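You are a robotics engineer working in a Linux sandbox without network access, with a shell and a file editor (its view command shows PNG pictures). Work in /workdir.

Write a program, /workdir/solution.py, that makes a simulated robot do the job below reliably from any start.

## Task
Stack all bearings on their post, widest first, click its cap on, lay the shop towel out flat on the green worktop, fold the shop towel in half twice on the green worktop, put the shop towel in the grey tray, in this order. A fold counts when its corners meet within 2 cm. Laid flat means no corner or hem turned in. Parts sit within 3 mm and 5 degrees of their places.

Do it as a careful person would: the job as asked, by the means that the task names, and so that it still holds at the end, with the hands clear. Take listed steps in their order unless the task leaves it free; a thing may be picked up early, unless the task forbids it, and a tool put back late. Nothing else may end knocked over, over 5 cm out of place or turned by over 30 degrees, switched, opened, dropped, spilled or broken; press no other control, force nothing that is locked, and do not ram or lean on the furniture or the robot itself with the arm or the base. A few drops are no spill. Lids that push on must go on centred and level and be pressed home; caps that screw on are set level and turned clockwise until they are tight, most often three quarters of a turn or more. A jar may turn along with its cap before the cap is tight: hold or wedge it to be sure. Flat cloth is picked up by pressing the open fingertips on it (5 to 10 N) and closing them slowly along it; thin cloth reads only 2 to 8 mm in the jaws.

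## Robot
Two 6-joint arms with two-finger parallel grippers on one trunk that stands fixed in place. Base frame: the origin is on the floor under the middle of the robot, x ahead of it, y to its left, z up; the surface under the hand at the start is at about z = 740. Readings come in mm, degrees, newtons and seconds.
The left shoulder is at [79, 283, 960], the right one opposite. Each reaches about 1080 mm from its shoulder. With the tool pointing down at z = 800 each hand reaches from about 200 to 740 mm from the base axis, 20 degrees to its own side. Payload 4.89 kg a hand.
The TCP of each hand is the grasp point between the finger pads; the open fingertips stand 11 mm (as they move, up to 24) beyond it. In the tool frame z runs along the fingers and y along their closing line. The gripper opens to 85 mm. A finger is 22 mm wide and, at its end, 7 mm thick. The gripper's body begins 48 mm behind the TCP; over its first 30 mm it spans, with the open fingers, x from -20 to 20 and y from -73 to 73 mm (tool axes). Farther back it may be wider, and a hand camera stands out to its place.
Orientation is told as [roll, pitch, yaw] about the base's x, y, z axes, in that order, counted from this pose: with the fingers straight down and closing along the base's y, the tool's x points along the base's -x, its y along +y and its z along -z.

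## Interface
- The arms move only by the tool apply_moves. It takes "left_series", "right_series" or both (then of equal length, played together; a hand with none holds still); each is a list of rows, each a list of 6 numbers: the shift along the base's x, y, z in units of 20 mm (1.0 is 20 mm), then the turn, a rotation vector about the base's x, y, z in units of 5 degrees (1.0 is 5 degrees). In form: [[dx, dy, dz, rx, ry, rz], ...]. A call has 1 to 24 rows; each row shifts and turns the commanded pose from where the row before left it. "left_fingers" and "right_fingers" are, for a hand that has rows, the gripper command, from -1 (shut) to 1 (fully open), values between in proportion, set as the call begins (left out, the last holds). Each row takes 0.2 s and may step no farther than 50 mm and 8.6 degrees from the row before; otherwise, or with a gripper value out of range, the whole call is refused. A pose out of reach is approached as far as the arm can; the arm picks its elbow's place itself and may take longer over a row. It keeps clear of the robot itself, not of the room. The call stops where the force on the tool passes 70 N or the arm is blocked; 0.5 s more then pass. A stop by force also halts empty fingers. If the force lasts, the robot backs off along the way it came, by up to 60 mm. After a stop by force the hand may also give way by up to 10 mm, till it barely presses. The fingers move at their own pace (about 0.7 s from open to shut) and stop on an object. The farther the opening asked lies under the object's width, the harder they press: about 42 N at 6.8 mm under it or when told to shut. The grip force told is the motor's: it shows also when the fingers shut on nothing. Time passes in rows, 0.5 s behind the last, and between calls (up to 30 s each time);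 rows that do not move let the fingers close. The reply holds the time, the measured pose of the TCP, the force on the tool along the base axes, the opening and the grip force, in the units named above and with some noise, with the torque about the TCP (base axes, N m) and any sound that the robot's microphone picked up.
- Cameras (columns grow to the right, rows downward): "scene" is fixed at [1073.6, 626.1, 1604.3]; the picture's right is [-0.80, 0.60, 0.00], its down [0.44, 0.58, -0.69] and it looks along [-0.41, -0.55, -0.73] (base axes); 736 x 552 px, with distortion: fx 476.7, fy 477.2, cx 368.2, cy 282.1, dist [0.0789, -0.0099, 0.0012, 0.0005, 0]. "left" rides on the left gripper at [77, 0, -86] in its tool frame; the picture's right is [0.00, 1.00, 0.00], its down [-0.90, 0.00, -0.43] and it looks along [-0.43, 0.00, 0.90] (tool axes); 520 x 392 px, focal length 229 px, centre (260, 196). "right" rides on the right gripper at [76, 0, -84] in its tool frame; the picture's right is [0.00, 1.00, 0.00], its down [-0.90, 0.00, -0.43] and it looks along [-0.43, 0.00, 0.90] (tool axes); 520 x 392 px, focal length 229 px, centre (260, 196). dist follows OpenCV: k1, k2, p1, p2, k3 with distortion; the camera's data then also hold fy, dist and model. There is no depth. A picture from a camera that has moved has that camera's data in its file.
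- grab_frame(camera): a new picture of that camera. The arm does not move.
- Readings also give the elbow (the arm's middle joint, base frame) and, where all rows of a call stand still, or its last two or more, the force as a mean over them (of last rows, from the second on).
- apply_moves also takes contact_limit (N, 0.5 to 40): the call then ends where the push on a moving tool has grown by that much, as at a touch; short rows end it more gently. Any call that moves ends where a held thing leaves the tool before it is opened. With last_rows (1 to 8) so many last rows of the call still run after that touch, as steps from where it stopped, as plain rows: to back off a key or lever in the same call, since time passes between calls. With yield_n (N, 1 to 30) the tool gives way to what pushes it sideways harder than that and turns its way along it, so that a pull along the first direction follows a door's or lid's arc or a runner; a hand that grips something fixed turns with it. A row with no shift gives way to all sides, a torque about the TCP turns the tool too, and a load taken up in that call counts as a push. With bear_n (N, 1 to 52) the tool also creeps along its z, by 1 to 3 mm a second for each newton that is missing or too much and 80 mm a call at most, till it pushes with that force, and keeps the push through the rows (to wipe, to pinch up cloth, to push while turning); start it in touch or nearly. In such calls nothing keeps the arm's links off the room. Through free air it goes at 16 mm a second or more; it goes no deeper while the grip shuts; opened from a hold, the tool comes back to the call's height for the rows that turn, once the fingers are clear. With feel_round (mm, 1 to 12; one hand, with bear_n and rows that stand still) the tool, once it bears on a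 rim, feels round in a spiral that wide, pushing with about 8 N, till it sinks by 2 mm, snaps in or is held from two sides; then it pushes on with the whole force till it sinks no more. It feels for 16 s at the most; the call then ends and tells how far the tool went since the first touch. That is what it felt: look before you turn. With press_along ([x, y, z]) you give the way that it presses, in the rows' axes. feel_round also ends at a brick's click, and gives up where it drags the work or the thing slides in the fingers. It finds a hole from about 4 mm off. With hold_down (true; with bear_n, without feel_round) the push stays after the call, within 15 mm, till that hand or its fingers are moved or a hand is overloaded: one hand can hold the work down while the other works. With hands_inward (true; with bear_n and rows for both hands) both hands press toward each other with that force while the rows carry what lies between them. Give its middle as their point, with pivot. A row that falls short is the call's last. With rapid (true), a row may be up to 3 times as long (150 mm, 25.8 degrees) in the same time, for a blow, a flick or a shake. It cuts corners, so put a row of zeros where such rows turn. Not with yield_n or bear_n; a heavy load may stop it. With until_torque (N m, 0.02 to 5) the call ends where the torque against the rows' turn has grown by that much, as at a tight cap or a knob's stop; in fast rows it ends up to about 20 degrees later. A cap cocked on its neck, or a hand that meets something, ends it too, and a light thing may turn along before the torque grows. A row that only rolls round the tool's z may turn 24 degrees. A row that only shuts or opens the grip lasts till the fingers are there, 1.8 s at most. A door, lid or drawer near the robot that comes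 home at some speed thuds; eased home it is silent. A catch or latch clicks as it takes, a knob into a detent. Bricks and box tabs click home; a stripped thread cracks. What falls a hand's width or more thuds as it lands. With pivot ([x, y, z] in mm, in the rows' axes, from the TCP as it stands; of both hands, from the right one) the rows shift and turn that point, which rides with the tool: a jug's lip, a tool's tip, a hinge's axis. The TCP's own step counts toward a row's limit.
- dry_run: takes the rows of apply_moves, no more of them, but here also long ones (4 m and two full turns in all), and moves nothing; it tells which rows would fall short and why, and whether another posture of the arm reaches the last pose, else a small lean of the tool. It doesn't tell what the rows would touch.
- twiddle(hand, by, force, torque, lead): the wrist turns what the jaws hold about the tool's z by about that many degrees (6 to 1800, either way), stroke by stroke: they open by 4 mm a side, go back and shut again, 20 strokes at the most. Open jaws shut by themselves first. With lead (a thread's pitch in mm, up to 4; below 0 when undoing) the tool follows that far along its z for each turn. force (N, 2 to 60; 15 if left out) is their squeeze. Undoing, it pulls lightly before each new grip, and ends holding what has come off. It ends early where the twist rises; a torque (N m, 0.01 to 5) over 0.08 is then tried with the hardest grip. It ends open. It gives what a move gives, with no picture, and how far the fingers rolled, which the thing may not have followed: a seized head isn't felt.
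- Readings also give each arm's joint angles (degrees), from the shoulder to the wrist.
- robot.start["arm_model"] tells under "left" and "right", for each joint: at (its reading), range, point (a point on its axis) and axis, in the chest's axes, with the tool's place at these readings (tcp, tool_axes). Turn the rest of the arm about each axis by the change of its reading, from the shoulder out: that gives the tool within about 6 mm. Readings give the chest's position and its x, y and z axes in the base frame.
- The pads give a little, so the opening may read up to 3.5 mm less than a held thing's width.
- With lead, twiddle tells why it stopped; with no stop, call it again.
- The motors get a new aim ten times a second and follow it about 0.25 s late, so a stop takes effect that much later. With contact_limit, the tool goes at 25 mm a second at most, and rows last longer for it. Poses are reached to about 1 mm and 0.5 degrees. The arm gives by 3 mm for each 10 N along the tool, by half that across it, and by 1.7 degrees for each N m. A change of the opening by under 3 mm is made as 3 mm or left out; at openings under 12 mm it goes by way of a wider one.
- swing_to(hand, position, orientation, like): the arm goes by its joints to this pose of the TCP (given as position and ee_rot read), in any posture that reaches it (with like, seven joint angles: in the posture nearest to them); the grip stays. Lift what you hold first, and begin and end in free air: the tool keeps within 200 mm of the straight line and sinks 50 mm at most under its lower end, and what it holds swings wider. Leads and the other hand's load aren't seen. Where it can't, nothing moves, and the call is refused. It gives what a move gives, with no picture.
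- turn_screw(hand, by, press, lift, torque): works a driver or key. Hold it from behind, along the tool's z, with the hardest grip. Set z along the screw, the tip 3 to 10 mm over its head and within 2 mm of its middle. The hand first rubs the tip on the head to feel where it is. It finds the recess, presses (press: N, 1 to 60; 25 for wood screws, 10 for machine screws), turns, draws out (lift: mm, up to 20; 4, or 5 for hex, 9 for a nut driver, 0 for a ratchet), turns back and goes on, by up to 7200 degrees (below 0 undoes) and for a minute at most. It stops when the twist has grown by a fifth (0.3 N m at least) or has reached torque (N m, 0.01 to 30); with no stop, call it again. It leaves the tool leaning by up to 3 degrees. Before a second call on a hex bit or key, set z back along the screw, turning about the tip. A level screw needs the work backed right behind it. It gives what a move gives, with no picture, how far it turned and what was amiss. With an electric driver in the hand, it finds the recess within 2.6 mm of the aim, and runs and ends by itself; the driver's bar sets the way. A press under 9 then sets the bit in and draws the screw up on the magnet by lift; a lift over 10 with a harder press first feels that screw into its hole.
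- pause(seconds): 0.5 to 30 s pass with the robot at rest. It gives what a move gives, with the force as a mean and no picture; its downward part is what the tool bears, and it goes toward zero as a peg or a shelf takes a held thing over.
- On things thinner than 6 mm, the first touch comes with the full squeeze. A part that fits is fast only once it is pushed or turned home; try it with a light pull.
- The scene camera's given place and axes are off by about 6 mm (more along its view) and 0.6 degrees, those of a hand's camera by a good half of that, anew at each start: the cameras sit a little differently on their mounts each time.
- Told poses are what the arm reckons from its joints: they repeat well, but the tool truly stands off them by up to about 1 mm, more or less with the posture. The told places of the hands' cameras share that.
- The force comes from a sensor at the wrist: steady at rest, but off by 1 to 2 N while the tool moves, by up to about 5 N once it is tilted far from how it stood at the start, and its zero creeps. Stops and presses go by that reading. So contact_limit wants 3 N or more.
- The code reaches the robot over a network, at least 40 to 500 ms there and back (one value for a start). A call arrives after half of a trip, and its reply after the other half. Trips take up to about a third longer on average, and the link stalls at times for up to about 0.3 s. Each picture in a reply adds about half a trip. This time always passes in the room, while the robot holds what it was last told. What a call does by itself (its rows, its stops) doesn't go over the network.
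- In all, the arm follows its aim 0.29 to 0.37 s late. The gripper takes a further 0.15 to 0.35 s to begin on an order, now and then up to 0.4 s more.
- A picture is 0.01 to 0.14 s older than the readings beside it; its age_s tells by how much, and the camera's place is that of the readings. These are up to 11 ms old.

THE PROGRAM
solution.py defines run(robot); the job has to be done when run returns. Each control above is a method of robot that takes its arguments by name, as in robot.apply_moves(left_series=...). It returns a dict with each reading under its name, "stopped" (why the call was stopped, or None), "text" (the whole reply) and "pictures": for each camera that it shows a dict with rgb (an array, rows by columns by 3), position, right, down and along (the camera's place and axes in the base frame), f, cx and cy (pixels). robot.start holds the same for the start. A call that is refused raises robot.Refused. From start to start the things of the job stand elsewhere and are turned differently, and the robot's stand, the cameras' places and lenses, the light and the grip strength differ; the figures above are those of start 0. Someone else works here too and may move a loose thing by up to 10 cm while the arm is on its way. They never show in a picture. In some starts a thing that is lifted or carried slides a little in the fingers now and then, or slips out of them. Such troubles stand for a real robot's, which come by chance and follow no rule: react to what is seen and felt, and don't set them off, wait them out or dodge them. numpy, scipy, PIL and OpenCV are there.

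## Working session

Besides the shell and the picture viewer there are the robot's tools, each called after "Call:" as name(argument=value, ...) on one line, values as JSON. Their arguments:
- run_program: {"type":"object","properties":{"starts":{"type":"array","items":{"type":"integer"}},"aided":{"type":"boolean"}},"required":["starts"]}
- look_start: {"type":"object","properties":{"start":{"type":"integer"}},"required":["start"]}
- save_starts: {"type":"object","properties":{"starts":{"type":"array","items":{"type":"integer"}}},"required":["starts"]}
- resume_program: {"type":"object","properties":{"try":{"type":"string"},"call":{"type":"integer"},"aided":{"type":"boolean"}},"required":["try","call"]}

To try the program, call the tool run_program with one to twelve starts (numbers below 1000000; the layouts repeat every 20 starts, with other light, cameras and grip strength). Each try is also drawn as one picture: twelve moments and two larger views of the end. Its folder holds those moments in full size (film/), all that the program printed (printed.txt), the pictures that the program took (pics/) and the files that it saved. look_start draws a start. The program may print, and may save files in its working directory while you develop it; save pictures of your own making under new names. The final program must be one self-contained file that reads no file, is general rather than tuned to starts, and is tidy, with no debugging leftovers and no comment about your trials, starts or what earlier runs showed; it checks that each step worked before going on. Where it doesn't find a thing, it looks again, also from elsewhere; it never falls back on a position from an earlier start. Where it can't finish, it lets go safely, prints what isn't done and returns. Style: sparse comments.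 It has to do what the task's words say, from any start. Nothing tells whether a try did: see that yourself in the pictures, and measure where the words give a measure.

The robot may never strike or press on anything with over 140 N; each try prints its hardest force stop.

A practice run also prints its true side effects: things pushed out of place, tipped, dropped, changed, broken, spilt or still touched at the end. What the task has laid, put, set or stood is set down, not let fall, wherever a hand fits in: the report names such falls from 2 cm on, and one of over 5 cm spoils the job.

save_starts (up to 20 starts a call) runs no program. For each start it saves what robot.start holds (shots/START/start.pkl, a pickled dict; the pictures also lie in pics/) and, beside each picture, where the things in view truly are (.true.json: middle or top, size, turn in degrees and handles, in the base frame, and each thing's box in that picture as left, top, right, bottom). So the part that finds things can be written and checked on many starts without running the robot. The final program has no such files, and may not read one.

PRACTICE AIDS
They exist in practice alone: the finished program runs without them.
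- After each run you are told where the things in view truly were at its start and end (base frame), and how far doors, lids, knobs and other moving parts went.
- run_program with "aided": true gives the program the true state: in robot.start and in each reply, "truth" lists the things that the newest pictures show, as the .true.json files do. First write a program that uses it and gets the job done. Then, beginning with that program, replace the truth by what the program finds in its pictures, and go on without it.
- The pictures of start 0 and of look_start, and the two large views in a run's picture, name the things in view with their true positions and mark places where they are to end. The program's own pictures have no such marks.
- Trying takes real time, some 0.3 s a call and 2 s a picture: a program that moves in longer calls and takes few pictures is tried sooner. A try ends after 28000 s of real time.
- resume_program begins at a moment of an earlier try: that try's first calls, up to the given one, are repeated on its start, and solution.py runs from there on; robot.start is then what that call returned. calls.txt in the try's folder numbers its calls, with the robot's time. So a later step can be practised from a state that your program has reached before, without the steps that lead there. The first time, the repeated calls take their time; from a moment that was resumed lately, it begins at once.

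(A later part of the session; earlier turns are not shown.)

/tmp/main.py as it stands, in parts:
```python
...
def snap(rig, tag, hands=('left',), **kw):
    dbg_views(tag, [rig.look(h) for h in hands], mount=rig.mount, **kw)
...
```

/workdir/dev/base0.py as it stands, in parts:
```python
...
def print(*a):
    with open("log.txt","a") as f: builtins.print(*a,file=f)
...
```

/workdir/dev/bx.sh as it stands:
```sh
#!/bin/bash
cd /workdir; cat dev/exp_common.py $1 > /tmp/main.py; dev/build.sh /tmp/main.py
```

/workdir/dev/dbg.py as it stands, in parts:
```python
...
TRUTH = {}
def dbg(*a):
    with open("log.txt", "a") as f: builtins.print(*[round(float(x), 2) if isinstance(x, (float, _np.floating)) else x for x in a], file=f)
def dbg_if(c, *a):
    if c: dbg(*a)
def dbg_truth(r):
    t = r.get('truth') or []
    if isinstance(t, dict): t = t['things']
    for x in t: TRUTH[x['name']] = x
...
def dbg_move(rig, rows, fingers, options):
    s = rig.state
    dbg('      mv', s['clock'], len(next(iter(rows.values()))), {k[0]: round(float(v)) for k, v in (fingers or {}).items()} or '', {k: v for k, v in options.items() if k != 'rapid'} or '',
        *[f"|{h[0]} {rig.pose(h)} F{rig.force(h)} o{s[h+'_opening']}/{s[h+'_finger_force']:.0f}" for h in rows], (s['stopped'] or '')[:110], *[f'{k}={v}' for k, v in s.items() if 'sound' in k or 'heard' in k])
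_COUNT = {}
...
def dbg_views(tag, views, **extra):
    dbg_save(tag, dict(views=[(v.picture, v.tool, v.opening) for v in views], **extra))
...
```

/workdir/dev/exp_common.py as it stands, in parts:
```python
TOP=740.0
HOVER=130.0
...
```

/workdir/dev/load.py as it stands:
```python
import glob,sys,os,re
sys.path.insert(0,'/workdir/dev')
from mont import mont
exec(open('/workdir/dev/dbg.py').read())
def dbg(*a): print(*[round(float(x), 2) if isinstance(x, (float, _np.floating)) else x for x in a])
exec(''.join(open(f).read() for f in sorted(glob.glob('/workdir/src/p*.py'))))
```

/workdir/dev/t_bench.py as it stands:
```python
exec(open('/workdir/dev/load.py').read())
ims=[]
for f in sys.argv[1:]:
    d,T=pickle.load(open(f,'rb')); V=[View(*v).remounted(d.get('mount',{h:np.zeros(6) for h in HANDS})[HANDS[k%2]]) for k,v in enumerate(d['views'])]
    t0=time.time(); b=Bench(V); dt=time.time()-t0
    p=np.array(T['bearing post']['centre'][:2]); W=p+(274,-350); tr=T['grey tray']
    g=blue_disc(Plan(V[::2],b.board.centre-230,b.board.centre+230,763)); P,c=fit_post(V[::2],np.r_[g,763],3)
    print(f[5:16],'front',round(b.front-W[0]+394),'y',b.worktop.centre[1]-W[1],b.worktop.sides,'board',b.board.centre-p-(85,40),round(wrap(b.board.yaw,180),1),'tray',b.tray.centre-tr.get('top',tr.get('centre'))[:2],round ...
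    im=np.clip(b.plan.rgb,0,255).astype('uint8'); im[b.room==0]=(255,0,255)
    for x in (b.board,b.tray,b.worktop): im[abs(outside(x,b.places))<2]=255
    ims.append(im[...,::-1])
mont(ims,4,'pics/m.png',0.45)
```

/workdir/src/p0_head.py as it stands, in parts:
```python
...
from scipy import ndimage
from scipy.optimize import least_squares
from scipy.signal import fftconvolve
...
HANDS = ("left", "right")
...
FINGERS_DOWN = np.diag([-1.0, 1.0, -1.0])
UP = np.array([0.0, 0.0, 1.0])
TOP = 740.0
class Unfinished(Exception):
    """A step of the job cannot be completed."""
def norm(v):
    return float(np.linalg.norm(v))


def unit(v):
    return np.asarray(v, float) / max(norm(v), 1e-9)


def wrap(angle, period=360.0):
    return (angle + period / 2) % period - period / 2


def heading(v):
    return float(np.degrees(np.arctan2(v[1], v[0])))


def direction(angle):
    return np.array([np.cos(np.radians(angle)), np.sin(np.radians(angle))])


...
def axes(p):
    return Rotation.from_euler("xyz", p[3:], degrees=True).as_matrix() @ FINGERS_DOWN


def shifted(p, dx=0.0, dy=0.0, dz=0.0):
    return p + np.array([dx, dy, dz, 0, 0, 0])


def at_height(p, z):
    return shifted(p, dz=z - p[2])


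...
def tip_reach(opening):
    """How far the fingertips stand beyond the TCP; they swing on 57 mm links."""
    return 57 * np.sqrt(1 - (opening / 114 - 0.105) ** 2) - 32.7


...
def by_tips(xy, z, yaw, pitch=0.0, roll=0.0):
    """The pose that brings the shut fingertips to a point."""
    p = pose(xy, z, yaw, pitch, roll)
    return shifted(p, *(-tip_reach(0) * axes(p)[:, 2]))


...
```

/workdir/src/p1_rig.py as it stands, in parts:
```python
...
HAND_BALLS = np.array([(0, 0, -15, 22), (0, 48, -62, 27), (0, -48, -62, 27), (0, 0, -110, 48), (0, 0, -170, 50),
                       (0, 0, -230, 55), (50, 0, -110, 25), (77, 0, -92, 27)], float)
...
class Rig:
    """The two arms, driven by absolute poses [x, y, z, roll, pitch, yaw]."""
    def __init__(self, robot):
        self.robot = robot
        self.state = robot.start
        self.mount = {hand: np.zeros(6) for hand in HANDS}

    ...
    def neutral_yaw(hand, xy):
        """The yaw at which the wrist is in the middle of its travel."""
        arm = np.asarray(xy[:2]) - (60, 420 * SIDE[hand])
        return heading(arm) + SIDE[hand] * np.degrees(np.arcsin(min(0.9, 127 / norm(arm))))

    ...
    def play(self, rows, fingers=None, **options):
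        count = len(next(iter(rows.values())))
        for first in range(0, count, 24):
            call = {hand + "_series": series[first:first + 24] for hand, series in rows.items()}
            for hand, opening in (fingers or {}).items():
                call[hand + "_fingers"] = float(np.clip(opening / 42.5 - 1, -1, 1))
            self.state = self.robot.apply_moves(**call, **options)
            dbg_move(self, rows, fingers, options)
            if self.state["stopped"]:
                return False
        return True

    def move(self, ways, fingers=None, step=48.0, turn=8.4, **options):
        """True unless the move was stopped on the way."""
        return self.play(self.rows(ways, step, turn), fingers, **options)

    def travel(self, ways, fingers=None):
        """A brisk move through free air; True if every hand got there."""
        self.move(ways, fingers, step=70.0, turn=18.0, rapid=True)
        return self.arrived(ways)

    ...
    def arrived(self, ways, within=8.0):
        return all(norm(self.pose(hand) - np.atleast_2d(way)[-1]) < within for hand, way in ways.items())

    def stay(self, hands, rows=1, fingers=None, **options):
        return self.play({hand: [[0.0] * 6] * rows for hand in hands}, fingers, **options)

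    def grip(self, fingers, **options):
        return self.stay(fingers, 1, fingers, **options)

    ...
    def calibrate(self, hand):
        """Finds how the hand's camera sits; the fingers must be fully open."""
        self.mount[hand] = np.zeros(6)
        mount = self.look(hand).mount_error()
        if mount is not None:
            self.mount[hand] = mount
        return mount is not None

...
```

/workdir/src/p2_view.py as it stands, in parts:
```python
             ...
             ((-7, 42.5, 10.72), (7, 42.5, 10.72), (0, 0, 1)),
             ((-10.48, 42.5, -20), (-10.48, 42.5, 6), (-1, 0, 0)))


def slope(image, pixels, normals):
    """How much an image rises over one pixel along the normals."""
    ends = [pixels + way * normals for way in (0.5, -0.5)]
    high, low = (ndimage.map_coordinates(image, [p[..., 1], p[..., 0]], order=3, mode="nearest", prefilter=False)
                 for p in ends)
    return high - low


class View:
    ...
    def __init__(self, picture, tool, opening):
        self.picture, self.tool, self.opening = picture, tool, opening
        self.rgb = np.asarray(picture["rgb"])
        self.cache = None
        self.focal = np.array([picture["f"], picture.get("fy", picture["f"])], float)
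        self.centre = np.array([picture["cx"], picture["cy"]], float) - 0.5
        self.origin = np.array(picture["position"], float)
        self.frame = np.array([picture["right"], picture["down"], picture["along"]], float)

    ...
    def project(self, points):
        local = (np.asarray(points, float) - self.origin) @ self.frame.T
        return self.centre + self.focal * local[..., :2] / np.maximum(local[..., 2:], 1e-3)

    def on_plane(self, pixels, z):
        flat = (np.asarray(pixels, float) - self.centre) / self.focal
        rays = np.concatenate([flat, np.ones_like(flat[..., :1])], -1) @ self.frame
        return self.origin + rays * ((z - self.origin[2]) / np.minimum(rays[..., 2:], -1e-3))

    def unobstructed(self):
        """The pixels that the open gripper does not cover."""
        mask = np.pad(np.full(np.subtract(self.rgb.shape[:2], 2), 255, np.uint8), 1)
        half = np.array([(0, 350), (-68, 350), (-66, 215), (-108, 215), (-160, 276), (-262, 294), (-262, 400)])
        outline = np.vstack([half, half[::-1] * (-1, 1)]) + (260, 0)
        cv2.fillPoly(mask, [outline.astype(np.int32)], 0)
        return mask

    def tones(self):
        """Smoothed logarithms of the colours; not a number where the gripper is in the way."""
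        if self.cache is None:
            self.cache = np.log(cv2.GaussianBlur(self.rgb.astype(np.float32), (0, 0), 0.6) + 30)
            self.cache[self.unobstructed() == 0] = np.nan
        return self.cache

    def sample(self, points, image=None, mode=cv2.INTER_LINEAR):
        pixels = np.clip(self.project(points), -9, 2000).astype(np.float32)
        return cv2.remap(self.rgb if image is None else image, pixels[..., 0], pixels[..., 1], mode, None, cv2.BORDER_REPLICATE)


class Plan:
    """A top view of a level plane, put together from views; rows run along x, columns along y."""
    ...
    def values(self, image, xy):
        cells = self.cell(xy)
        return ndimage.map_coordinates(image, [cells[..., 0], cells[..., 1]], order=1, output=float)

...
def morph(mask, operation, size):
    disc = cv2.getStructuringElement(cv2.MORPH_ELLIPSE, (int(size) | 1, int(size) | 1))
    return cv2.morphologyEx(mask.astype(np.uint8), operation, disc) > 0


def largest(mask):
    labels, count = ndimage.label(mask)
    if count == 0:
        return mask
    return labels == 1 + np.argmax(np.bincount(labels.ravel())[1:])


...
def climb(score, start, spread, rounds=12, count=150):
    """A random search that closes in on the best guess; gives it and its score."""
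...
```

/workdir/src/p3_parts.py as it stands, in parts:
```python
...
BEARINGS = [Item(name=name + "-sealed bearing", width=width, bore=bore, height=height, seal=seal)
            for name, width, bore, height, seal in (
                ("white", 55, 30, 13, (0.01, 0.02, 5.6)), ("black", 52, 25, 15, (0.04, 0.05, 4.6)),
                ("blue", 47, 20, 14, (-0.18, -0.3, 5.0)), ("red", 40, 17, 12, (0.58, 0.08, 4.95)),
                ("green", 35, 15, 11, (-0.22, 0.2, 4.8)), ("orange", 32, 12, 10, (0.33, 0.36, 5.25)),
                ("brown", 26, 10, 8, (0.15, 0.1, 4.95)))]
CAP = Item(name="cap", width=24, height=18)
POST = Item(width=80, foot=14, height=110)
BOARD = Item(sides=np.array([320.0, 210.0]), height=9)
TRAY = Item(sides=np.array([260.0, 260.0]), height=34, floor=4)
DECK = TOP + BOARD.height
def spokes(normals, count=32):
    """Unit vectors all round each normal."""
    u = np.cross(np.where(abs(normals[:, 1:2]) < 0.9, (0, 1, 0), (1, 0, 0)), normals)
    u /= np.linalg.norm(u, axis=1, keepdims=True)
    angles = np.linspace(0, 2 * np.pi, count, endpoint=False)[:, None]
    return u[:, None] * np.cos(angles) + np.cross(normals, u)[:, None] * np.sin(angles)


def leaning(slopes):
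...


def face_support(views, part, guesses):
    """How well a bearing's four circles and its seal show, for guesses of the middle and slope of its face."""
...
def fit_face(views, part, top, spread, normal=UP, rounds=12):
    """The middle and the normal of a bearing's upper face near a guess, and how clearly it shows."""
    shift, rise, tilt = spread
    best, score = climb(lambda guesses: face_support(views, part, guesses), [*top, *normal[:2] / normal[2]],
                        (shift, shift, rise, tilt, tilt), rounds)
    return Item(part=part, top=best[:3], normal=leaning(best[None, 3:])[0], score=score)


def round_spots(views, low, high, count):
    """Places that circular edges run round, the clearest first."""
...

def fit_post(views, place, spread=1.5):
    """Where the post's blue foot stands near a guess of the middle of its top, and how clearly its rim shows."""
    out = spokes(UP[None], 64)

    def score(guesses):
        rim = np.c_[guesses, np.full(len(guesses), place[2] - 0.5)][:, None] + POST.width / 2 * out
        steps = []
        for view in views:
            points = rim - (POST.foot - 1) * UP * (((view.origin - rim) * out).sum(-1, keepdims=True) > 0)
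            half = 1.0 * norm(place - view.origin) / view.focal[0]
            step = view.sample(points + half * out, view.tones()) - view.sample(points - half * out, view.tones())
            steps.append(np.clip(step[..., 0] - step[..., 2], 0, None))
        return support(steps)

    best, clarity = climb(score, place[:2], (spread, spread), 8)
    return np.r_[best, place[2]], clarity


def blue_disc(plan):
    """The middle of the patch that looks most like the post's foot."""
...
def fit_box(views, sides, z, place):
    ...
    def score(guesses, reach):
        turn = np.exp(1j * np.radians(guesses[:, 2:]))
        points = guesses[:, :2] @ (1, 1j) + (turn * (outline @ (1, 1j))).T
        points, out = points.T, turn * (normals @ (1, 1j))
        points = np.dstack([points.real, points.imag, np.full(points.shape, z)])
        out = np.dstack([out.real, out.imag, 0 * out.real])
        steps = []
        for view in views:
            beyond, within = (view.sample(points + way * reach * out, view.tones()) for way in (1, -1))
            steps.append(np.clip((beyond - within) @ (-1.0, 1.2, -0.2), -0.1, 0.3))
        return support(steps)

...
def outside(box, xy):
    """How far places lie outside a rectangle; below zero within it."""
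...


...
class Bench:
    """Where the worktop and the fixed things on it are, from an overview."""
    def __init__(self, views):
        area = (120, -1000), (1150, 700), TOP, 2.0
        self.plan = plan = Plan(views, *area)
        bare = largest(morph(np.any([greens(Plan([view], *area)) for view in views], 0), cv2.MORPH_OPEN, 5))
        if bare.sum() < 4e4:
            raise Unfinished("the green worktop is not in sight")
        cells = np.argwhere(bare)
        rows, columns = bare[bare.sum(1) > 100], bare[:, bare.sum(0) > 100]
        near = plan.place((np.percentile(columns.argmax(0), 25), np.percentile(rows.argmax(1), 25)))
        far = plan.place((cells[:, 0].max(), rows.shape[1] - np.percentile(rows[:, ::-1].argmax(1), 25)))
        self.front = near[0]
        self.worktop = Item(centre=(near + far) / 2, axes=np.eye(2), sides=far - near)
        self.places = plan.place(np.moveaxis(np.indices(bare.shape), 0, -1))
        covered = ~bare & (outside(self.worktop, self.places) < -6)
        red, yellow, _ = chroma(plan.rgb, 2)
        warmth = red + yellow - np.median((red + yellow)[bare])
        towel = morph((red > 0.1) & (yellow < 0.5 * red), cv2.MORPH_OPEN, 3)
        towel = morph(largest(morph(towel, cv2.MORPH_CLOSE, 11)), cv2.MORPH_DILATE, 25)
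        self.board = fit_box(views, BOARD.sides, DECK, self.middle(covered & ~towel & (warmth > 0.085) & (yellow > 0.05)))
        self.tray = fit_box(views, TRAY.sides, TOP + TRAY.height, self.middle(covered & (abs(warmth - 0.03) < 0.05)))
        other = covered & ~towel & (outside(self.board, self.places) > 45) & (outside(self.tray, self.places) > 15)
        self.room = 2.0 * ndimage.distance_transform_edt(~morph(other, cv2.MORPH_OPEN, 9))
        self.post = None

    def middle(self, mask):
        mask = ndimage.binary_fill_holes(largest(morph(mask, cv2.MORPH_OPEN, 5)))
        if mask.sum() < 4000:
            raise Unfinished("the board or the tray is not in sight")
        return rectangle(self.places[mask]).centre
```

View /workdir/pics/m.png

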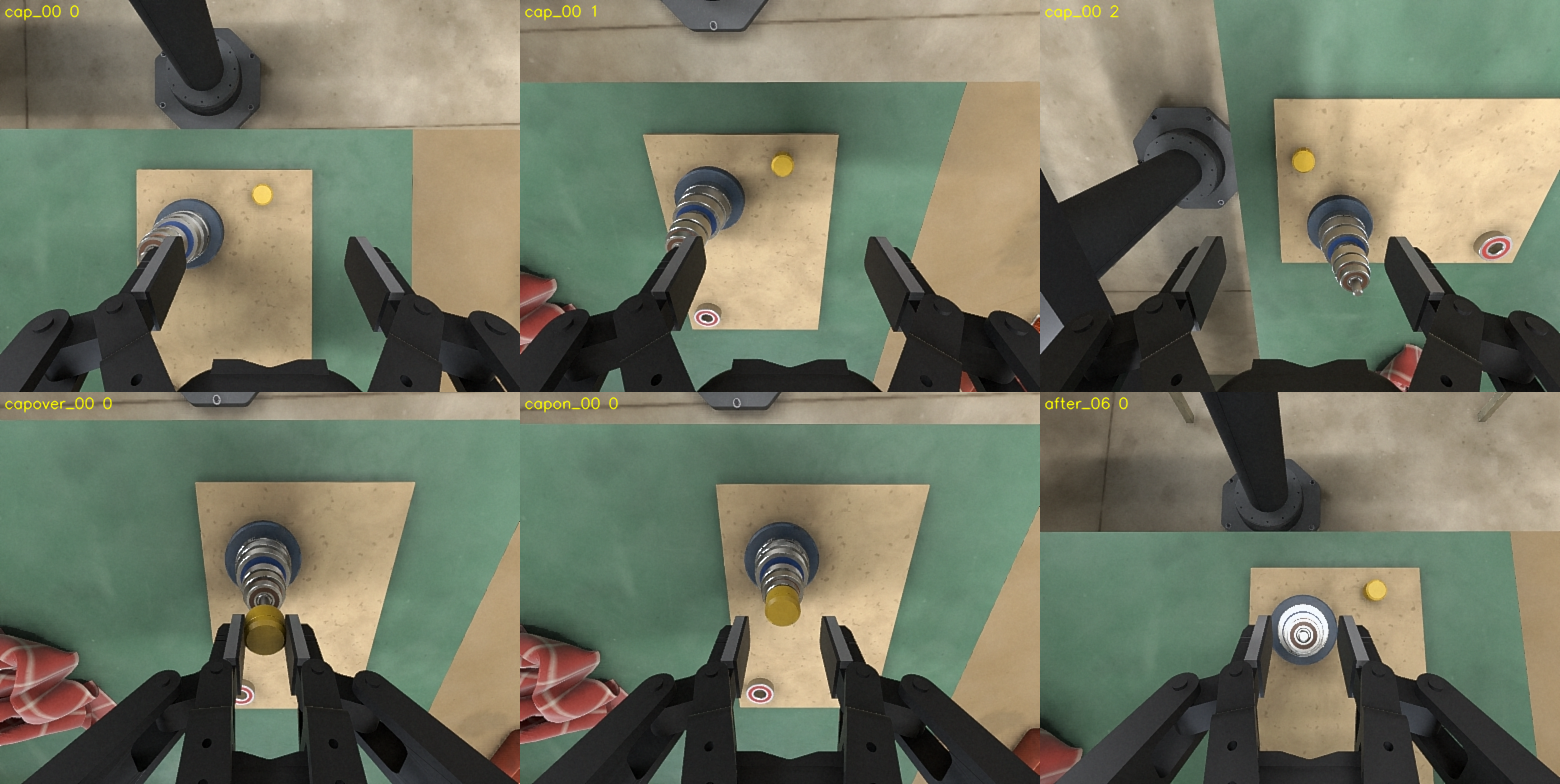

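```bash
cd /workdir; python3 - <<'E'
s=open('src/p3_parts.py').read()
s=s.replace("np.array([260.0, 260.0])","np.array([271.0, 271.0])")
s=s.replace('''    best, score = climb(lambda guesses: face_support(views, part, guesses), [*top, *normal[:2] / normal[2]],
                        (shift, shift, rise, tilt, tilt), rounds)
    return Item(part=part, top=best[:3], normal=leaning(best[None, 3:])[0], score=score)
''','''    start, spread = np.r_[top, normal[:2] / normal[2]], np.array([shift, shift, rise, tilt, tilt])
    best, score = climb(lambda guesses: face_support(views, part, guesses)
                        - 0.002 * np.square((guesses - start) / spread).sum(1), start, spread, rounds)
    normal = leaning(best[None, 3:])[0]
    return Item(part=part, top=best[:3], foot=best[:3] - part.height * normal, normal=normal, score=score)
''')
s=s.replace('''        points = guesses[:, :2] @ (1, 1j) + (turn * (outline @ (1, 1j))).T
        points, out = points.T, turn * (normals @ (1, 1j))
''','''        points, out = (guesses[:, :2] @ (1, 1j))[:, None] + turn * (outline @ (1, 1j)), turn * (normals @ (1, 1j))
''')
s=s.replace('''def fit_post(''','''COMPASS = np.array([direction(angle) for angle in range(0, 360, 15)])


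def cap_patch(view, near, within):
    """The cap's yellow patch in a view: where it lies, and how far it extends each way in pixels; or None."""
    tones = np.log(cv2.GaussianBlur(view.rgb.astype(np.float32), (0, 0), 0.6) + 15)
    yellow, red = tones[..., 1] - tones[..., 2], tones[..., 0] - tones[..., 1]
    labels, count = ndimage.label(morph((yellow > 0.58) & (red > -0.05) & (red < 0.5 * yellow), cv2.MORPH_OPEN, 3))
    for label in 1 + np.argsort(-np.bincount(labels.ravel(), minlength=count + 1)[1:])[:8]:
        patch = labels == label
        place = view.on_plane(np.argwhere(patch).mean(0)[::-1], near[2])
        area = patch.sum() * (norm(place - view.origin) / view.focal[0]) ** 2
        about = morph(patch, cv2.MORPH_DILATE, 7)
        if norm(place - near) < within and 230 < area < 1100 and view.unobstructed()[patch].all():
            level = (np.median(yellow[patch]) + np.median(yellow[morph(about, cv2.MORPH_DILATE, 5) & ~about])) / 2
            fine = cv2.resize((yellow - level) * about - 0.1 * ~about, None, fx=3, fy=3)
            pixels = (np.argwhere(largest(fine > 0))[:, ::-1] - 1) / 3
            return Item(place=place, extents=(pixels @ COMPASS.T).max(0) + 0.1)
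    return None


def fit_cap(views, near, within, axes_to_try=(UP,)):
    """The cap's middle and axis from its outlines, or None; the axis may yet point to either end."""
    seen = [(view, patch) for view in views if (patch := cap_patch(view, near, within))]
    if not seen:
        return None
    rims = np.array([(12, 7.8), (10.8, 9), (12, -7.8), (10.8, -9)])

    def misfit(guess):
        axis = unit(guess[3:])
        points = (guess[:3] + rims[:, :1, None] * spokes(axis[None]) + rims[:, 1:, None] * axis).reshape(-1, 3)
        off = [(view.project(points) @ COMPASS.T).max(0) - patch.extents for view, patch in seen]
        return np.r_[np.concatenate(off) / 0.4, norm(guess[3:]) - 1, (guess[2] - near[2]) / 4]

    fits = [least_squares(misfit, np.r_[seen[0][1].place, unit(axis + (0.05, 0.03, 0.02))], loss="soft_l1", max_nfev=40)
            for axis in axes_to_try]
    best = min(fits, key=lambda fit: fit.cost)
    return cap_at(best.x[:3], unit(best.x[3:]) * np.copysign(1, best.x[5]), best.cost / len(best.fun))


def cap_at(centre, normal, misfit=0.0):
    half = CAP.height / 2 * normal
    return Item(part=CAP, centre=centre, normal=normal, top=centre + half, foot=centre - half, misfit=misfit)


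def closed_end_first(views, cap):
    """The cap with its normal pointing out of the closed end, as told by the end that is seen best."""
    view, way = max(itertools.product(views, (1, -1)), key=lambda c: c[1] * unit(c[0].origin - cap.centre) @ cap.normal)
    end = cap.centre + way * CAP.height / 2 * cap.normal
    light = view.sample(end + np.array([1.5, 3.0, 6.5, 8.0])[:, None, None] * spokes(cap.normal[None]), view.tones())
    light = light[..., :2].mean(-1)
    contrast = np.nanmean(abs(light[:2] - np.nanmedian(light[2:])))
    dbg("   end contrast", contrast, way, way * unit(view.origin - cap.centre) @ cap.normal)
    return cap_at(cap.centre, cap.normal * (-way if contrast > 0.09 else way), cap.misfit)


def fit_post(''')
s=s.replace('''        self.post = None
''','''        self.post = None
        self.find_post(views)

    def floor(self, xy):
        return DECK if outside(self.board, xy) < 0 else TOP

    def find_post(self, views):
        """Notes the middle of the top of the post's foot, if the views show it."""
        guess = blue_disc(Plan(views, self.board.centre - 270, self.board.centre + 270, DECK + POST.foot, 1.5))
        post, clarity = fit_post(views, np.r_[guess, self.floor(guess) + POST.foot], 3.0)
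        dbg("   post", post, clarity)
        if clarity > 0.12:
            self.post = post
        elif self.post is None:
            raise Unfinished("the post is not in sight")
        return clarity > 0.12

    def gap(self, p, opening, loose=(), post=True):
        """How far a hand at this pose keeps off the things on the worktop; loose ones are (place, radius, top)."""
        pads = [(x, way * (opening / 2 + 3.5), tip_reach(opening) - back, 4)
                for way in (1, -1) for x in (-7, 0, 7) for back in (4, 16, 30)]
        shape = np.vstack([pads, HAND_BALLS[1:]])
        middles = p[:3] + shape[:, :3] @ axes(p).T
        xy = middles[:, :2]
        if post:
            loose = [*loose, *((self.post, radius, self.post[2] + top) for radius, top in POST.outline)]
        things = [(outside(self.board, xy), DECK), (abs(outside(self.tray, xy) + 3) - 3, TOP + TRAY.height),
                  (self.plan.values(self.room, xy) + 0.5, TOP + 60),
                  *((np.linalg.norm(xy - place[:2], axis=1) - radius, top) for place, radius, top in loose)]
        return min((np.hypot(np.maximum(aside, 0), np.maximum(middles[:, 2] - top, 0)) - shape[:, 3]).min()
                   for aside, top in things)

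    def clear(self, p, opening):
        return self.gap(p, opening) > 0.5
''')
s=s.replace("POST = Item(width=80, foot=14, height=110)","POST = Item(width=80, foot=14, tip=96, outline=((40, 0), (28, 42), (20, 65), (16, 102)))")
open('src/p3_parts.py','w').write(s)
s=open('src/p0_head.py').read()
s=s.replace("from scipy.optimize import least_squares","from scipy.optimize import least_squares, linear_sum_assignment")
s=s.replace('''def shifted(''','''def oriented(position, tool, yaw):
    """The pose with these tool axes, its yaw counted near a given one."""
    angles = Rotation.from_matrix(tool @ FINGERS_DOWN).as_euler("xyz", degrees=True)
    return np.r_[position, angles[:2], yaw + wrap(angles[2] - yaw)]


def placed(p, grasped, point):
    """The pose moved so that a point given in the tool frame comes to a place."""
    return np.r_[point - axes(p) @ grasped, p[3:]]


def slant(normal):
    return float(np.degrees(np.arccos(np.clip(normal[2], -1, 1))))


def shifted(''')
open('src/p0_head.py','w').write(s)
s=open('src/p1_rig.py').read()
s=s.replace('''        self.mount = {hand''','''        self.sounds = ""
        self.mount = {hand''')
s=s.replace('''            dbg_move(''','''            self.sounds += str(self.state.get("heard", ""))
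            dbg_move(''')
open('src/p1_rig.py','w').write(s)
E
cat > src/p4_stack.py <<'E'
SAFE = TOP + 174
PITCH = 33.0
DOWN = [0.0, 0.0, -1.0]


class PartHand:
    """What the left hand does with small rigid parts. It holds them aslant, so that the post passes its palm."""

    def __init__(self, rig, bench):
        self.rig, self.bench = rig, bench
        self.loose = []

    @property
    def pose(self):
        return self.rig.pose("left")

    def rise(self):
        for _ in range(2):
            if self.pose[2] < SAFE - 6:
                self.rig.move({"left": at_height(self.pose, SAFE)})

    def go(self, p, opening=None):
        """Up, across above the post, and down."""
        self.rise()
        if not self.rig.travel({"left": at_height(p, max(p[2], SAFE))}, opening and {"left": opening}):
            return False
        return p[2] > SAFE - 1 or self.rig.move({"left": p}) and self.rig.arrived({"left": p})

    def reaches(self, *poses):
        if any(abs(p[5] - self.rig.neutral_yaw("left", p)) > 165 for p in poses):
            return False
        return self.rig.reaches({"left": [at_height(self.pose, max(SAFE, self.pose[2])), at_height(poses[0], SAFE), *poses]})

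    def lower(self, p, step=2.5):
        """Goes down till something is touched; gives how far short of the pose it ended."""
        self.rig.move({"left": p}, step=step, contact_limit=5)
        return self.pose[2] - p[2]

    def press(self, force, **options):
        self.rig.stay(["left"], 6, bear_n=force, press_along=DOWN, **options)

    def look(self):
        view = self.rig.look("left")
        dbg_views("look", [view], mount=self.rig.mount)
        return view

    def holds(self, part):
        return -2.2 < self.rig.opening("left") - part.width < 1.5

    def release(self, part):
        self.rig.grip({"left": part.width + 12})
        self.rise()

    def scan(self, stands):
        """Views from high above these places."""
        return [self.look() for x, y in stands if self.go(pose((x + 39, y), SAFE + 2, pitch=22), 85)]

    def close_views(self, top, yaws=(0, -45, 45, -90, 90, -135, 135), stands=((0, PITCH), (0, 0))):
        """Views of a part from near by, one from above and one aslant."""
        for height, yaw in itertools.product((35, 90, 150), yaws):
            poses = [by_tips(top[:2] - back * direction(yaw), top[2] + height, yaw, pitch) for back, pitch in stands]
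            if all(self.bench.gap(p, 85) > 8 for p in np.linspace(poses[0], poses[-1], 3)) and self.reaches(*poses):
                if self.go(poses[0], 85):
                    return [self.look()] + [self.look() for p in poses[1:] if self.rig.move({"left": p})]
        return []

    def settled(self, found):
        """A part that lies nearly level is taken to lie on the board or the worktop."""
        floor = min((DECK, TOP), key=lambda z: abs(z - found.foot[2] - 1))
        if slant(found.normal) < 6 and abs(floor - found.foot[2] - 1) < 5:
            found.foot, found.normal = np.r_[(found.foot + found.top)[:2] / 2, floor], UP
            found.top = found.foot + found.part.height * UP
        return found

    @staticmethod
    def grasp(found, yaw, pitch, lift):
        """The pose in which the pads' lowest corners stand a little above a part's underside."""
        tool = axes(pose((0, 0), 0, yaw, pitch))
        offset = np.r_[2 * direction(yaw), lift] - tool @ (-11, 0, tip_reach(found.part.width))
        tilt = Rotation.from_rotvec(slant(found.normal) * unit(np.cross(UP, found.normal)), degrees=True).as_matrix()
        return oriented(found.foot + tilt @ offset, tilt @ tool, yaw)

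    def best_grasp(self, poses, width, post=True):
        """The reachable pose, and the opening, that keep best off the other things."""
        rated = []
        for p, spare in itertools.product(poses, (13, 7)):
            gap = min(self.bench.gap(shifted(p, dz=dz), width + spare, self.loose, post) for dz in (0, 6))
            room = min(self.bench.gap(shifted(p, dz=6), width + spare, self.loose, post), 7)
            if gap > 0.3 and p[4] < 60:
                rating = room + 0.35 * spare - 25 * abs(axes(p)[2, 1]) - 0.008 * abs(p[5]) - 0.03 * abs(p[4] - 25)
                rated.append((rating + self.chance.normal(0, 0.3), p, width + spare))
        for _, p, opening in sorted(rated, key=lambda entry: -entry[0])[:30]:
            if self.reaches(p):
                return p, opening
        return None

    def take(self, part, p, opening, still_there):
        """Goes down round a part, makes sure that it has not been moved, and lifts it."""
        if not self.go(shifted(p, dz=32), opening):
            return False
        short = self.lower(p, step=4)
        shift = still_there(self.look()) if short < 3.5 else None
        dbg("   take", part.name, p, opening, "short", short, "shift", shift)
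        if shift is not None:
            if short > 0.8 or norm(shift) > 1.2:
                self.rig.move({"left": shifted(self.pose, *shift, dz=1.0 * (short > 0.8))})
            self.rig.stay(["left"], 2, {"left": 0})
            if self.holds(part):
                self.rise()
                if self.holds(part):
                    return True
        self.rig.grip({"left": max(opening, self.rig.opening("left") + 6)})
        self.rise()
        return False

    def set_down(self, part, p):
        if self.go(shifted(p, dz=14)):
            self.lower(shifted(p, dz=-12))
        self.release(part)


class StackJob(PartHand):
    """Stacks the bearings on the post and clicks the cap on."""

    def __init__(self, rig, bench):
        super().__init__(rig, bench)
        self.chance = np.random.default_rng(2)

    def stands(self, misses):
        x, y = self.bench.board.centre
        if misses < 2:
            return [(x + dx + 25 * misses, y - 40 * misses) for dx in (-70, 60, 200)]
        near = max(self.bench.front + 110, 320)
        return [(sx, y + dy) for dy, way in ((110, 1), (-60, -1), (-260, 1)) for sx in np.linspace(near, 800, 4)[::way]]

    def seat(self, part):
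        below = BEARINGS if part is CAP else BEARINGS[:BEARINGS.index(part)]
        return self.bench.post + sum(bearing.height for bearing in below) * UP

    def find_bearing(self, part, misses):
        """Tells the loose bearings apart from afar, then measures the wanted one from near by."""
        bench, parts = self.bench, BEARINGS[BEARINGS.index(part):]
        views = self.scan(self.stands(misses))
        bench.find_post(views)
        reach = np.array((240, 190) if misses < 2 else (620, 460))
        spots = [spot for spot in round_spots(views, np.maximum(bench.board.centre - reach, (bench.front - 20, -999)),
                                              bench.board.centre + reach, len(parts) + 4 + 3 * misses)
                 if norm(spot - bench.post[:2]) > 46 and outside(bench.worktop, spot) < 10]
        fits = [[fit_face(views, p, [*spot, bench.floor(spot) / 2 + DECK / 2 + p.height], (1.5, 3, 0.25), rounds=8)
                 for spot in spots] for p in parts]
        scores = np.array([[fit.score for fit in row] for row in fits])
        found = {i: fits[i][j] for i, j in zip(*linear_sum_assignment(-scores)) if scores[i, j] > 0.62}
        dbg("survey", part.name, self.rig.state["clock"], [(f.part.name[:3], f.top.round(), round(f.score, 2)) for f in found.values()])
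        self.loose = [(f.top, f.part.width / 2 + 1.5, f.top[2] + 3) for i, f in found.items() if i]
        caps = [cap_patch(view, np.r_[bench.board.centre, DECK + 8], 300) for view in views]
        self.loose += [(cap.place, 16, DECK + 22) for cap in caps if cap]
        views = self.close_views(found[0].top) if 0 in found else []
        if not views:
            return None
        fits = [fit_face(views, p, found[0].top, (1.2, 3, 0.15), found[0].normal, 16) for p in parts[:3]]
        dbg_fit("close", fits[0], [round(f.score, 2) for f in fits])
        if fits[0].score < max(0.7, *(fit.score - 0.02 for fit in fits)):
            return None
        return self.settled(fits[0])

    def take_bearing(self, found, on_post=False):
        def still_there(view):
            now = fit_face([view], found.part, found.top, (1.2, 1.0, 0.04), found.normal)
            dbg_fit("down", now)
            shift = (now.top - found.top)[:2]
            return shift if now.score > 0.68 and norm(shift) < 4 else None

        yaws = (0, -30, 30) if on_post else range(-180, 166, 15)
        grasp = self.best_grasp([self.grasp(found, yaw, PITCH, 1.8) for yaw in yaws], found.part.width, not on_post)
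        return grasp and self.take(found.part, *grasp, still_there)

    def bring(self, part, lift, locate):
        """Carries a held part to just above the post; gives a pose for each height of its underside, or None."""
        bench = self.bench
        level = Item(part=part, foot=np.zeros(3), normal=UP)
        above = self.grasp(level, 0, PITCH, lift)
        for aside in ((95, 0), (80, 60), (20, 110)):
            if not self.go(at_height(shifted(above, *(bench.post[:2] + aside)), SAFE)) or not self.holds(part):
                return None
            view = self.look()
            held = locate(view, self.pose[:3] - above[:3] + part.height * UP)
            if held is None:
                return None
            grasped = axes(self.pose).T @ ((held.top + held.foot) / 2 - self.pose[:3])
            if bench.find_post([view]):
                break
        else:
            return None

        def at(height):
            return placed(above, grasped, np.r_[bench.post[:2], height + part.height / 2])

        return at if self.go(at(bench.post[2] + POST.tip + 10)) and self.holds(part) else None

    def thread(self, part):
        """Lowers the held bearing over the post onto its step, and lets go of it there."""
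        def locate(view, top):
            held = fit_face([view], part, top, (2.0, 1.0, 0.1), rounds=16)
            dbg_fit("held", held, held.top - top)
            return held if held.score > 0.68 and slant(held.normal) < 25 else None

        bench = self.bench
        for _ in range(3):
            at = self.bring(part, 1.8, locate)
            if not at:
                break
            seat = self.seat(part)[2]
            self.lower(at(seat + part.height + 5), step=5)
            view = self.look()
            post, clarity = fit_post([view], bench.post, 1.0)
            held = locate(view, np.r_[bench.post[:2], self.pose[2] - at(0)[2] + part.height]) if self.holds(part) else None
            dbg("   over", post - bench.post, clarity, self.pose[2] - at(seat + part.height + 5)[2])
            if held and clarity > 0.08:
                aim = np.clip((post - held.top)[:2], -2, 2) + (self.pose - at(0))[:2]
                dbg("   aim", aim)
                self.rig.move({"left": at_height(shifted(at(0), *aim), self.pose[2])})
                if self.lower(shifted(at(seat - 5), *aim)) > 7.5 and self.holds(part):
                    self.press(8, feel_round=3)
                dbg("   seated", self.pose[2] - at(seat)[2])
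                if -4 < self.pose[2] - at(seat)[2] < part.height + 2:
                    return self.release(part)
            self.rise()
        self.put_aside(part)

    def free_place(self):
        """The place on the board that is farthest from all things."""
        board = self.bench.board
        places = board.centre + np.array(list(itertools.product(range(-120, 121, 15), range(-60, 61, 15)))) @ board.axes
        things = [*self.loose, (self.bench.post, 110, 0)]
        return max(places, key=lambda xy: min(-outside(board, xy), *(norm(xy - p[:2]) - r for p, r, _ in things)))

    def put_aside(self, part):
        if self.rig.opening("left") > 8:
            spot = Item(part=part, foot=np.r_[self.free_place(), DECK], normal=UP)
            self.set_down(part, self.grasp(spot, 0, PITCH, 3))
        self.rise()

    def on_post(self, part):
        """The bearing as it sits on the post, or None if it is not there."""
        post = self.bench.post
        stands = [by_tips(post[:2] + (dx, 0), post[2] + POST.tip + 28, 0, PITCH) for dx in (0, 85)]
        views = [self.look() for p in stands if self.go(p, 85)]
        fits = [fit_face(views, part, self.seat(part) + (part.height + rise) * UP, (0.8, 2.5, 0.1))
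                for rise in (0, part.height / 2, part.height)]
        found = max(fits, key=lambda fit: fit.score)
        dbg_fit("on post", found, found.foot - self.seat(part), [round(f.score, 2) for f in fits])
        return found if found.score > 0.68 and norm((found.top - post)[:2]) < 5 else None

    def stack(self, part):
        misses, found = 0, None
        for _ in range(10):
            stuck = found is not None
            found = found or self.find_bearing(part, misses)
            misses = 0 if found else misses + 1
            if misses > 3:
                break
            taken = found and self.take_bearing(found, stuck)
            if taken:
                self.thread(part)
            found = self.on_post(part) if taken or stuck else None
            if found and abs(found.foot[2] + 1 - self.seat(part)[2]) < 4.5 and slant(found.normal) < 9:
                return
        raise Unfinished(f"the {part.name} is not on the post")

    def find_cap(self, misses):
        bench = self.bench
        self.loose = []
        views = self.scan(self.stands(misses))
        bench.find_post(views)
        patches = [cap_patch(view, np.r_[bench.board.centre, DECK + 6], 900) for view in views]
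        places = [patch.place for patch in patches if patch and outside(bench.worktop, patch.place) < 15]
        views = self.close_views(places[0] + 10 * UP) if places else []
        level = [np.r_[direction(angle), 0] for angle in range(0, 180, 45)]
        cap = views and fit_cap(views, places[0], 25, [UP, *level])
        if cap and slant(cap.normal) > 50:
            yaws = sorted((wrap(heading(cap.normal) + off, 180) + half for off in (0, 25, -25) for half in (0, 180, -180)), key=abs)
            views += self.close_views(cap.centre, yaws, ((50, 0),))
            cap = fit_cap(views, cap.centre, 20, [cap.normal])
        if not cap or cap.misfit > 1.5:
            return None
        cap = closed_end_first(views, cap)
        dbg_fit("cap", cap, cap.misfit)
        return cap

    def take_cap(self, cap, poses):
        def still_there(view):
            now = fit_cap([view], cap.centre, 5, [cap.normal])
            return now and np.clip((now.centre - cap.centre)[:2], -2, 2)

        grasp = self.best_grasp(poses, CAP.width + 2)
        return grasp and self.take(CAP, *grasp, still_there) and grasp[0].tolist()

    def turn_cap(self, cap):
        """Gives the cap a quarter turn toward standing upright, or first moves it to where there is room for that."""
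        place, upside_down = self.free_place(), slant(cap.normal) > 130
        grasped = np.array([-2, 0, tip_reach(CAP.width)])
        towards = heading(cap.normal)
        if slant(cap.normal) > 172 or abs(slant(cap.normal) - 90) < 12:
            yaws = range(-180, 166, 15) if upside_down else (towards - 360, towards, towards + 360)
            if self.take_cap(cap, [placed(pose((0, 0), 0, yaw, 55), grasped, cap.centre + 0.5 * UP) for yaw in yaws]):
                centre = np.r_[place, DECK + (CAP.width if upside_down else CAP.height) / 2]
                ends = [placed(pose((0, 0), 0, yaw, -35), grasped, centre) for yaw in (-90, 90, -60, 60, -120, 120, 180, 0)]
                end = next((p for p in ends if self.bench.gap(shifted(p, dz=8), 36) > 5 and self.reaches(p)), ends[0])
                return self.set_down(CAP, end)
            if norm(cap.centre[:2] - place) < 25:
                return None
        yaws = range(-180, 166, 15) if slant(cap.normal) > 172 else towards + np.arange(-360, 361, 180)
        grasped = np.array([0, 0, tip_reach(CAP.width) - 3])
        start = self.take_cap(cap, [placed(pose((0, 0), 0, yaw), grasped, cap.centre) for yaw in yaws])
        if start:
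            self.set_down(CAP, placed(pose((0, 0), 0, 90 * np.sign(start[5] + 1e-6)), grasped, np.r_[place, DECK + 12]))

    def click_on(self):
        """Sets the held cap on the pin and presses it home; True if it was heard to snap."""
        def locate(view, top):
            held = fit_cap([view], top - CAP.height / 2 * UP, 12)
            dbg_if(held, "   cap held", held and held.top - top, held and slant(held.normal), held and held.misfit)
            return held and cap_at(held.centre, UP)

        for _ in range(3):
            at = self.bring(CAP, 5, locate)
            if not at:
                break
            seat = self.seat(CAP)[2]
            self.rig.sounds = ""
            short = self.lower(at(seat - 3), step=2) - 3
            if fit_post([self.look()], self.bench.post, 1.0)[1] > 0.08 and short > -2.5:
                if short > 4:
                    self.press(10, feel_round=4)
                if self.pose[2] - at(seat)[2] < 4:
                    self.press(18)
                    self.release(CAP)
                    return "snap" in self.rig.sounds
            self.rise()
        self.put_aside(CAP)
        return False

    def cap_on_post(self):
        post = self.bench.post
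        stands = [by_tips(post[:2] + (dx, 0), post[2] + POST.tip + 45, 0, pitch) for dx, pitch in ((0, PITCH), (-20, 0))]
        cap = fit_cap([self.look() for p in stands if self.go(p, 85)], self.seat(CAP) + 12 * UP, 25)
        dbg_if(cap, "   cap on post", cap and cap.foot - self.seat(CAP), cap and slant(cap.normal))
        return cap if cap and norm((cap.centre - post)[:2]) < 6 else None

    def push_cap(self):
        """Presses on the cap with the shut fingertips."""
        top = self.seat(CAP) + CAP.height * UP
        if self.go(by_tips(top, top[2] + 22, 0), 1):
            self.lower(by_tips(top, top[2] - 3, 0))
            self.press(30)
        self.rise()

    def cap(self):
        misses = 0
        for _ in range(12):
            cap = self.find_cap(misses)
            misses = 0 if cap else misses + 1
            if misses > 3:
                break
            if cap and slant(cap.normal) > 42:
                self.turn_cap(cap)
            elif cap and self.take_cap(cap, [self.grasp(self.settled(cap), yaw, PITCH, 5) for yaw in range(-180, 166, 15)]):
                snapped = self.click_on()
                cap = self.cap_on_post()
                if cap and not snapped:
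                    self.push_cap()
                    cap = self.cap_on_post()
                if cap and cap.foot[2] - self.seat(CAP)[2] < 4:
                    return
        raise Unfinished("the cap is not on the post")
E
cat >> dev/dbg.py <<'E'
def dbg_fit(tag, f, *a):
    t = TRUTH.get(f.part.name if f.part.name != 'cap' else 'keeper cap')
    c = (f.top + f.foot) / 2
    dbg('   FIT', tag, f.part.name[:5], 'n%02d' % _COUNT.get('look', -1), c, 'tilt', round(slant(f.normal)), 'score', getattr(f, 'score', 0.0), *(('err', c - t['centre'], 'ttilt', t.get('tilt')) if t else ()), *a)
E
cat > dev/m21.py <<'E'
def overview(rig):
    views = []
    for k, (left, right, pitch) in enumerate((((500, 330), (500, -130), 18), ((720, 170), (720, -330), 8), ((480, 60), (500, -560), 18))):
        rig.travel({"left": pose(left, 1100, 0, pitch), "right": pose(right, 1100, 0, pitch)}, dict.fromkeys(HANDS, 85))
        if k == 0: [rig.calibrate(h) for h in HANDS]
        views += [rig.look(hand) for hand in HANDS]
    dbg_views("overview", views, mount=rig.mount)
    return views
def run(robot):
    dbg(time.time()); dbg_truth(robot.start)
    rig = Rig(robot)
    bench = Bench(overview(rig))
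    job = StackJob(rig, bench)
    try:
        for part in BEARINGS: job.stack(part)
        job.cap()
        dbg('DONE')
    except Unfinished as e:
        dbg('UNFINISHED', e); print(e)
    job.rise()
    dbg(time.time())
E
sed -i 's/^TOP=740.0$//' dev/exp_common.py
bash dev/bx.sh dev/m21.py; cat > /tmp/t.py <<'E'
exec(open('/workdir/dev/t_seal.py').read().split("if __name__")[0])
for r in ('016_start0','016_start9'):
    V,T,d=views(f'runs/{r}/cap_00.pkl'); t=T['keeper cap']; c=np.array(t['centre'])
    t0=time.time(); f=fit_cap(V,c+(2,2,3),25,[UP]+[np.r_[direction(a),0] for a in range(0,180,45)]); print(f.centre-c,slant(f.normal),t['tilt'],f.misfit,time.time()-t0); closed_end_first(V,f)
    for k in range(7):
        V,T,d=views(f'runs/{r}/held_{k:02d}.pkl'); p=np.r_[T['bearing post']['centre'][:2],763]
        g=blue_disc(Plan(V,p[:2]-200,p[:2]+270,763,1.5)); P,c=fit_post(V,np.r_[g,763],3)
        V2,T,d=views(f'runs/{r}/after_{k:02d}.pkl'); P2,c2=fit_post(V2,p,1)
        part=BEARINGS[k]; seat=763+sum(b.height for b in BEARINGS[:k])
        F=[fit_face(V2,part,np.r_[p[:2],seat+part.height+z],(.8,2.5,.1)) for z in (0,part.height/2,part.height)]
        print(g-p[:2],P-p,round(c,2),P2-p,round(c2,2),[(round(f.score,2),round(f.foot[2]-seat)) for f in F])
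E
python3 /tmp/t.py
```

```text
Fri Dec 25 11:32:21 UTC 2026
[ 0.6 -0.7 -2.2] 4.558285609161084 0 1.0323377261814886 0.1614854335784912
   end contrast 0.0 1 1.0
[-0.5 -0.5] [ 1.5 -0.1  0. ] 0.18 [-0.5 -0.2  0. ] 0.23 [(0.93, 2), (0.93, 4), (0.91, 5)]
[-0.5  1. ] [0.7 0.1 0. ] 0.17 [-0.5 -0.1  0. ] 0.23 [(1.2, 2), (1.2, 4), (1.16, 6)]
[91.   2.5] [89.5  2.7  0. ] 0.29 [-0.6 -0.   0. ] 0.22 [(1.1, 3), (1.1, 5), (1.07, 8)]
[1.  2.5] [-0.2  0.   0. ] 0.21 [-0.6  0.1  0. ] 0.23 [(0.64, 4), (0.64, 8), (0.73, 21)]
[1.  2.5] [-0.3  0.2  0. ] 0.21 [-0.3  0.2  0. ] 0.22 [(1.14, 0), (1.13, 1), (1.11, 3)]
[1.  2.5] [-0.6  0.3  0. ] 0.2 [-0.1 -0.   0. ] 0.22 [(1.05, 1), (1.04, 3), (1.03, 4)]
[-0.5  1. ] [-0.4  0.2  0. ] 0.19 [-0.  -0.2  0. ] 0.18 [(1.06, 0), (1.05, 1), (1.04, 4)]
[-1.4 -1.  -0. ] 20.709329921039828 28 0.9017309252312049 0.12311720848083496
   end contrast 0.0 1 0.99
[-2.  1.] [-0.8 -0.3  0. ] 0.23 [-1.  -0.1  0. ] 0.23 [(0.5, -5), (0.45, 6), (0.44, 12)]
[-3.5 -0.5] [-0.2 -0.3  0. ] 0.19 [-1.1 -0.   0. ] 0.23 [(1.23, 2), (1.22, 3), (1.19, 6)]
[91.  -0.5] [89.3  0.4  0. ] 0.26 [-0.6 -0.   0. ] 0.23 [(1.06, 3), (1.06, 5), (1.04, 8)]
[1.  2.5] [-0.9 -0.3  0. ] 0.21 [-0.8 -0.2  0. ] 0.22 [(1.06, -1), (1.04, 2), (1.02, 4)]
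[-0.5  1. ] [-1. -0.  0.] 0.21 [-0.8 -0.2  0. ] 0.22 [(1.08, 1), (1.07, 2), (1.05, 4)]
[-0.5 -0.5] [-1.2 -0.3  0. ] 0.21 [-1.1 -0.2  0. ] 0.23 [(1.03, 0), (1.02, 2), (1.0, 4)]
[-0.5 -0.5] [-0.6  0.1  0. ] 0.19 [-0.8 -0.2  0. ] 0.2 [(1.0, 1), (1.0, 2), (0.99, 5)]
```

```bash
cd /workdir; python3 - <<'E'
s=open('src/p2_view.py').read()
a=s.index('    def unobstructed(self):'); b=s.index('    def tones(self):')
s=s[:a]+'''    def hide(self, point, radius):
        """Leaves a held thing out of the picture."""
        size = radius * self.focal[0] / norm(point - self.origin)
        cv2.circle(self.free, [int(v) for v in self.project(point)], int(size), 0, -1)
        self.cache = None

'''+s[b:]
s=s.replace('''        self.cache = None
        self.focal''','''        self.cache = None
        self.free = np.pad(np.full(np.subtract(self.rgb.shape[:2], 2), 255, np.uint8), 1)
        cv2.fillPoly(self.free, [np.vstack([GRIPPER, GRIPPER[::-1] * (-1, 1)]) + (260, 0)], 0)
        self.focal''')
s=s.replace('''def slope(''','''# Half of the open gripper's outline in its camera's picture, from the middle column.
GRIPPER = np.array([(0, 350), (-68, 350), (-66, 215), (-108, 215), (-160, 276), (-262, 294), (-262, 400)])


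def slope(''').replace("(-1, 0, 0)))\n\n\n# Half","(-1, 0, 0)))\n# Half")
s=s.replace(".unobstructed()",".free")
open('src/p2_view.py','w').write(s)
for f in ('src/p3_parts.py','src/p5_cloth.py'):
    s=open(f).read().replace(".unobstructed()",".free"); open(f,'w').write(s)
s=open('src/p4_stack.py').read()
s=s.replace('''            if bench.find_post([view]):''','''            view.hide(held.top, part.width / 2 + 3)
            if bench.find_post([view]):''')
s=s.replace("found.score > 0.68 and norm((found.top - post)","found.score > 0.78 and norm((found.top - post)")
open('src/p4_stack.py','w').write(s)
E
bash dev/bx.sh dev/m21.py; python3 dev/t_bench.py runs/016*/overview_00.pkl
```

```text
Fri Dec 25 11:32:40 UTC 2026
   post [523.  140.2 763. ] 0.25
016_start0/ front -5 y 0.0 [ 750. 1240.] board [-0.9 -0.2] 0.1 tray [-0.3  0.3] 0.2 post [0.1 0.8] [ 0.6 -0.2] 0.25 1.1
   post [372.9 139.5 763. ] 0.25
016_start9/ front -5 y -2.0 [ 802. 1244.] board [ 0.3 -0.9] 0.1 tray [ 0.4 -0.7] 0.2 post [-2.7  0.1] [-0.7 -0.6] 0.26 1.1
```

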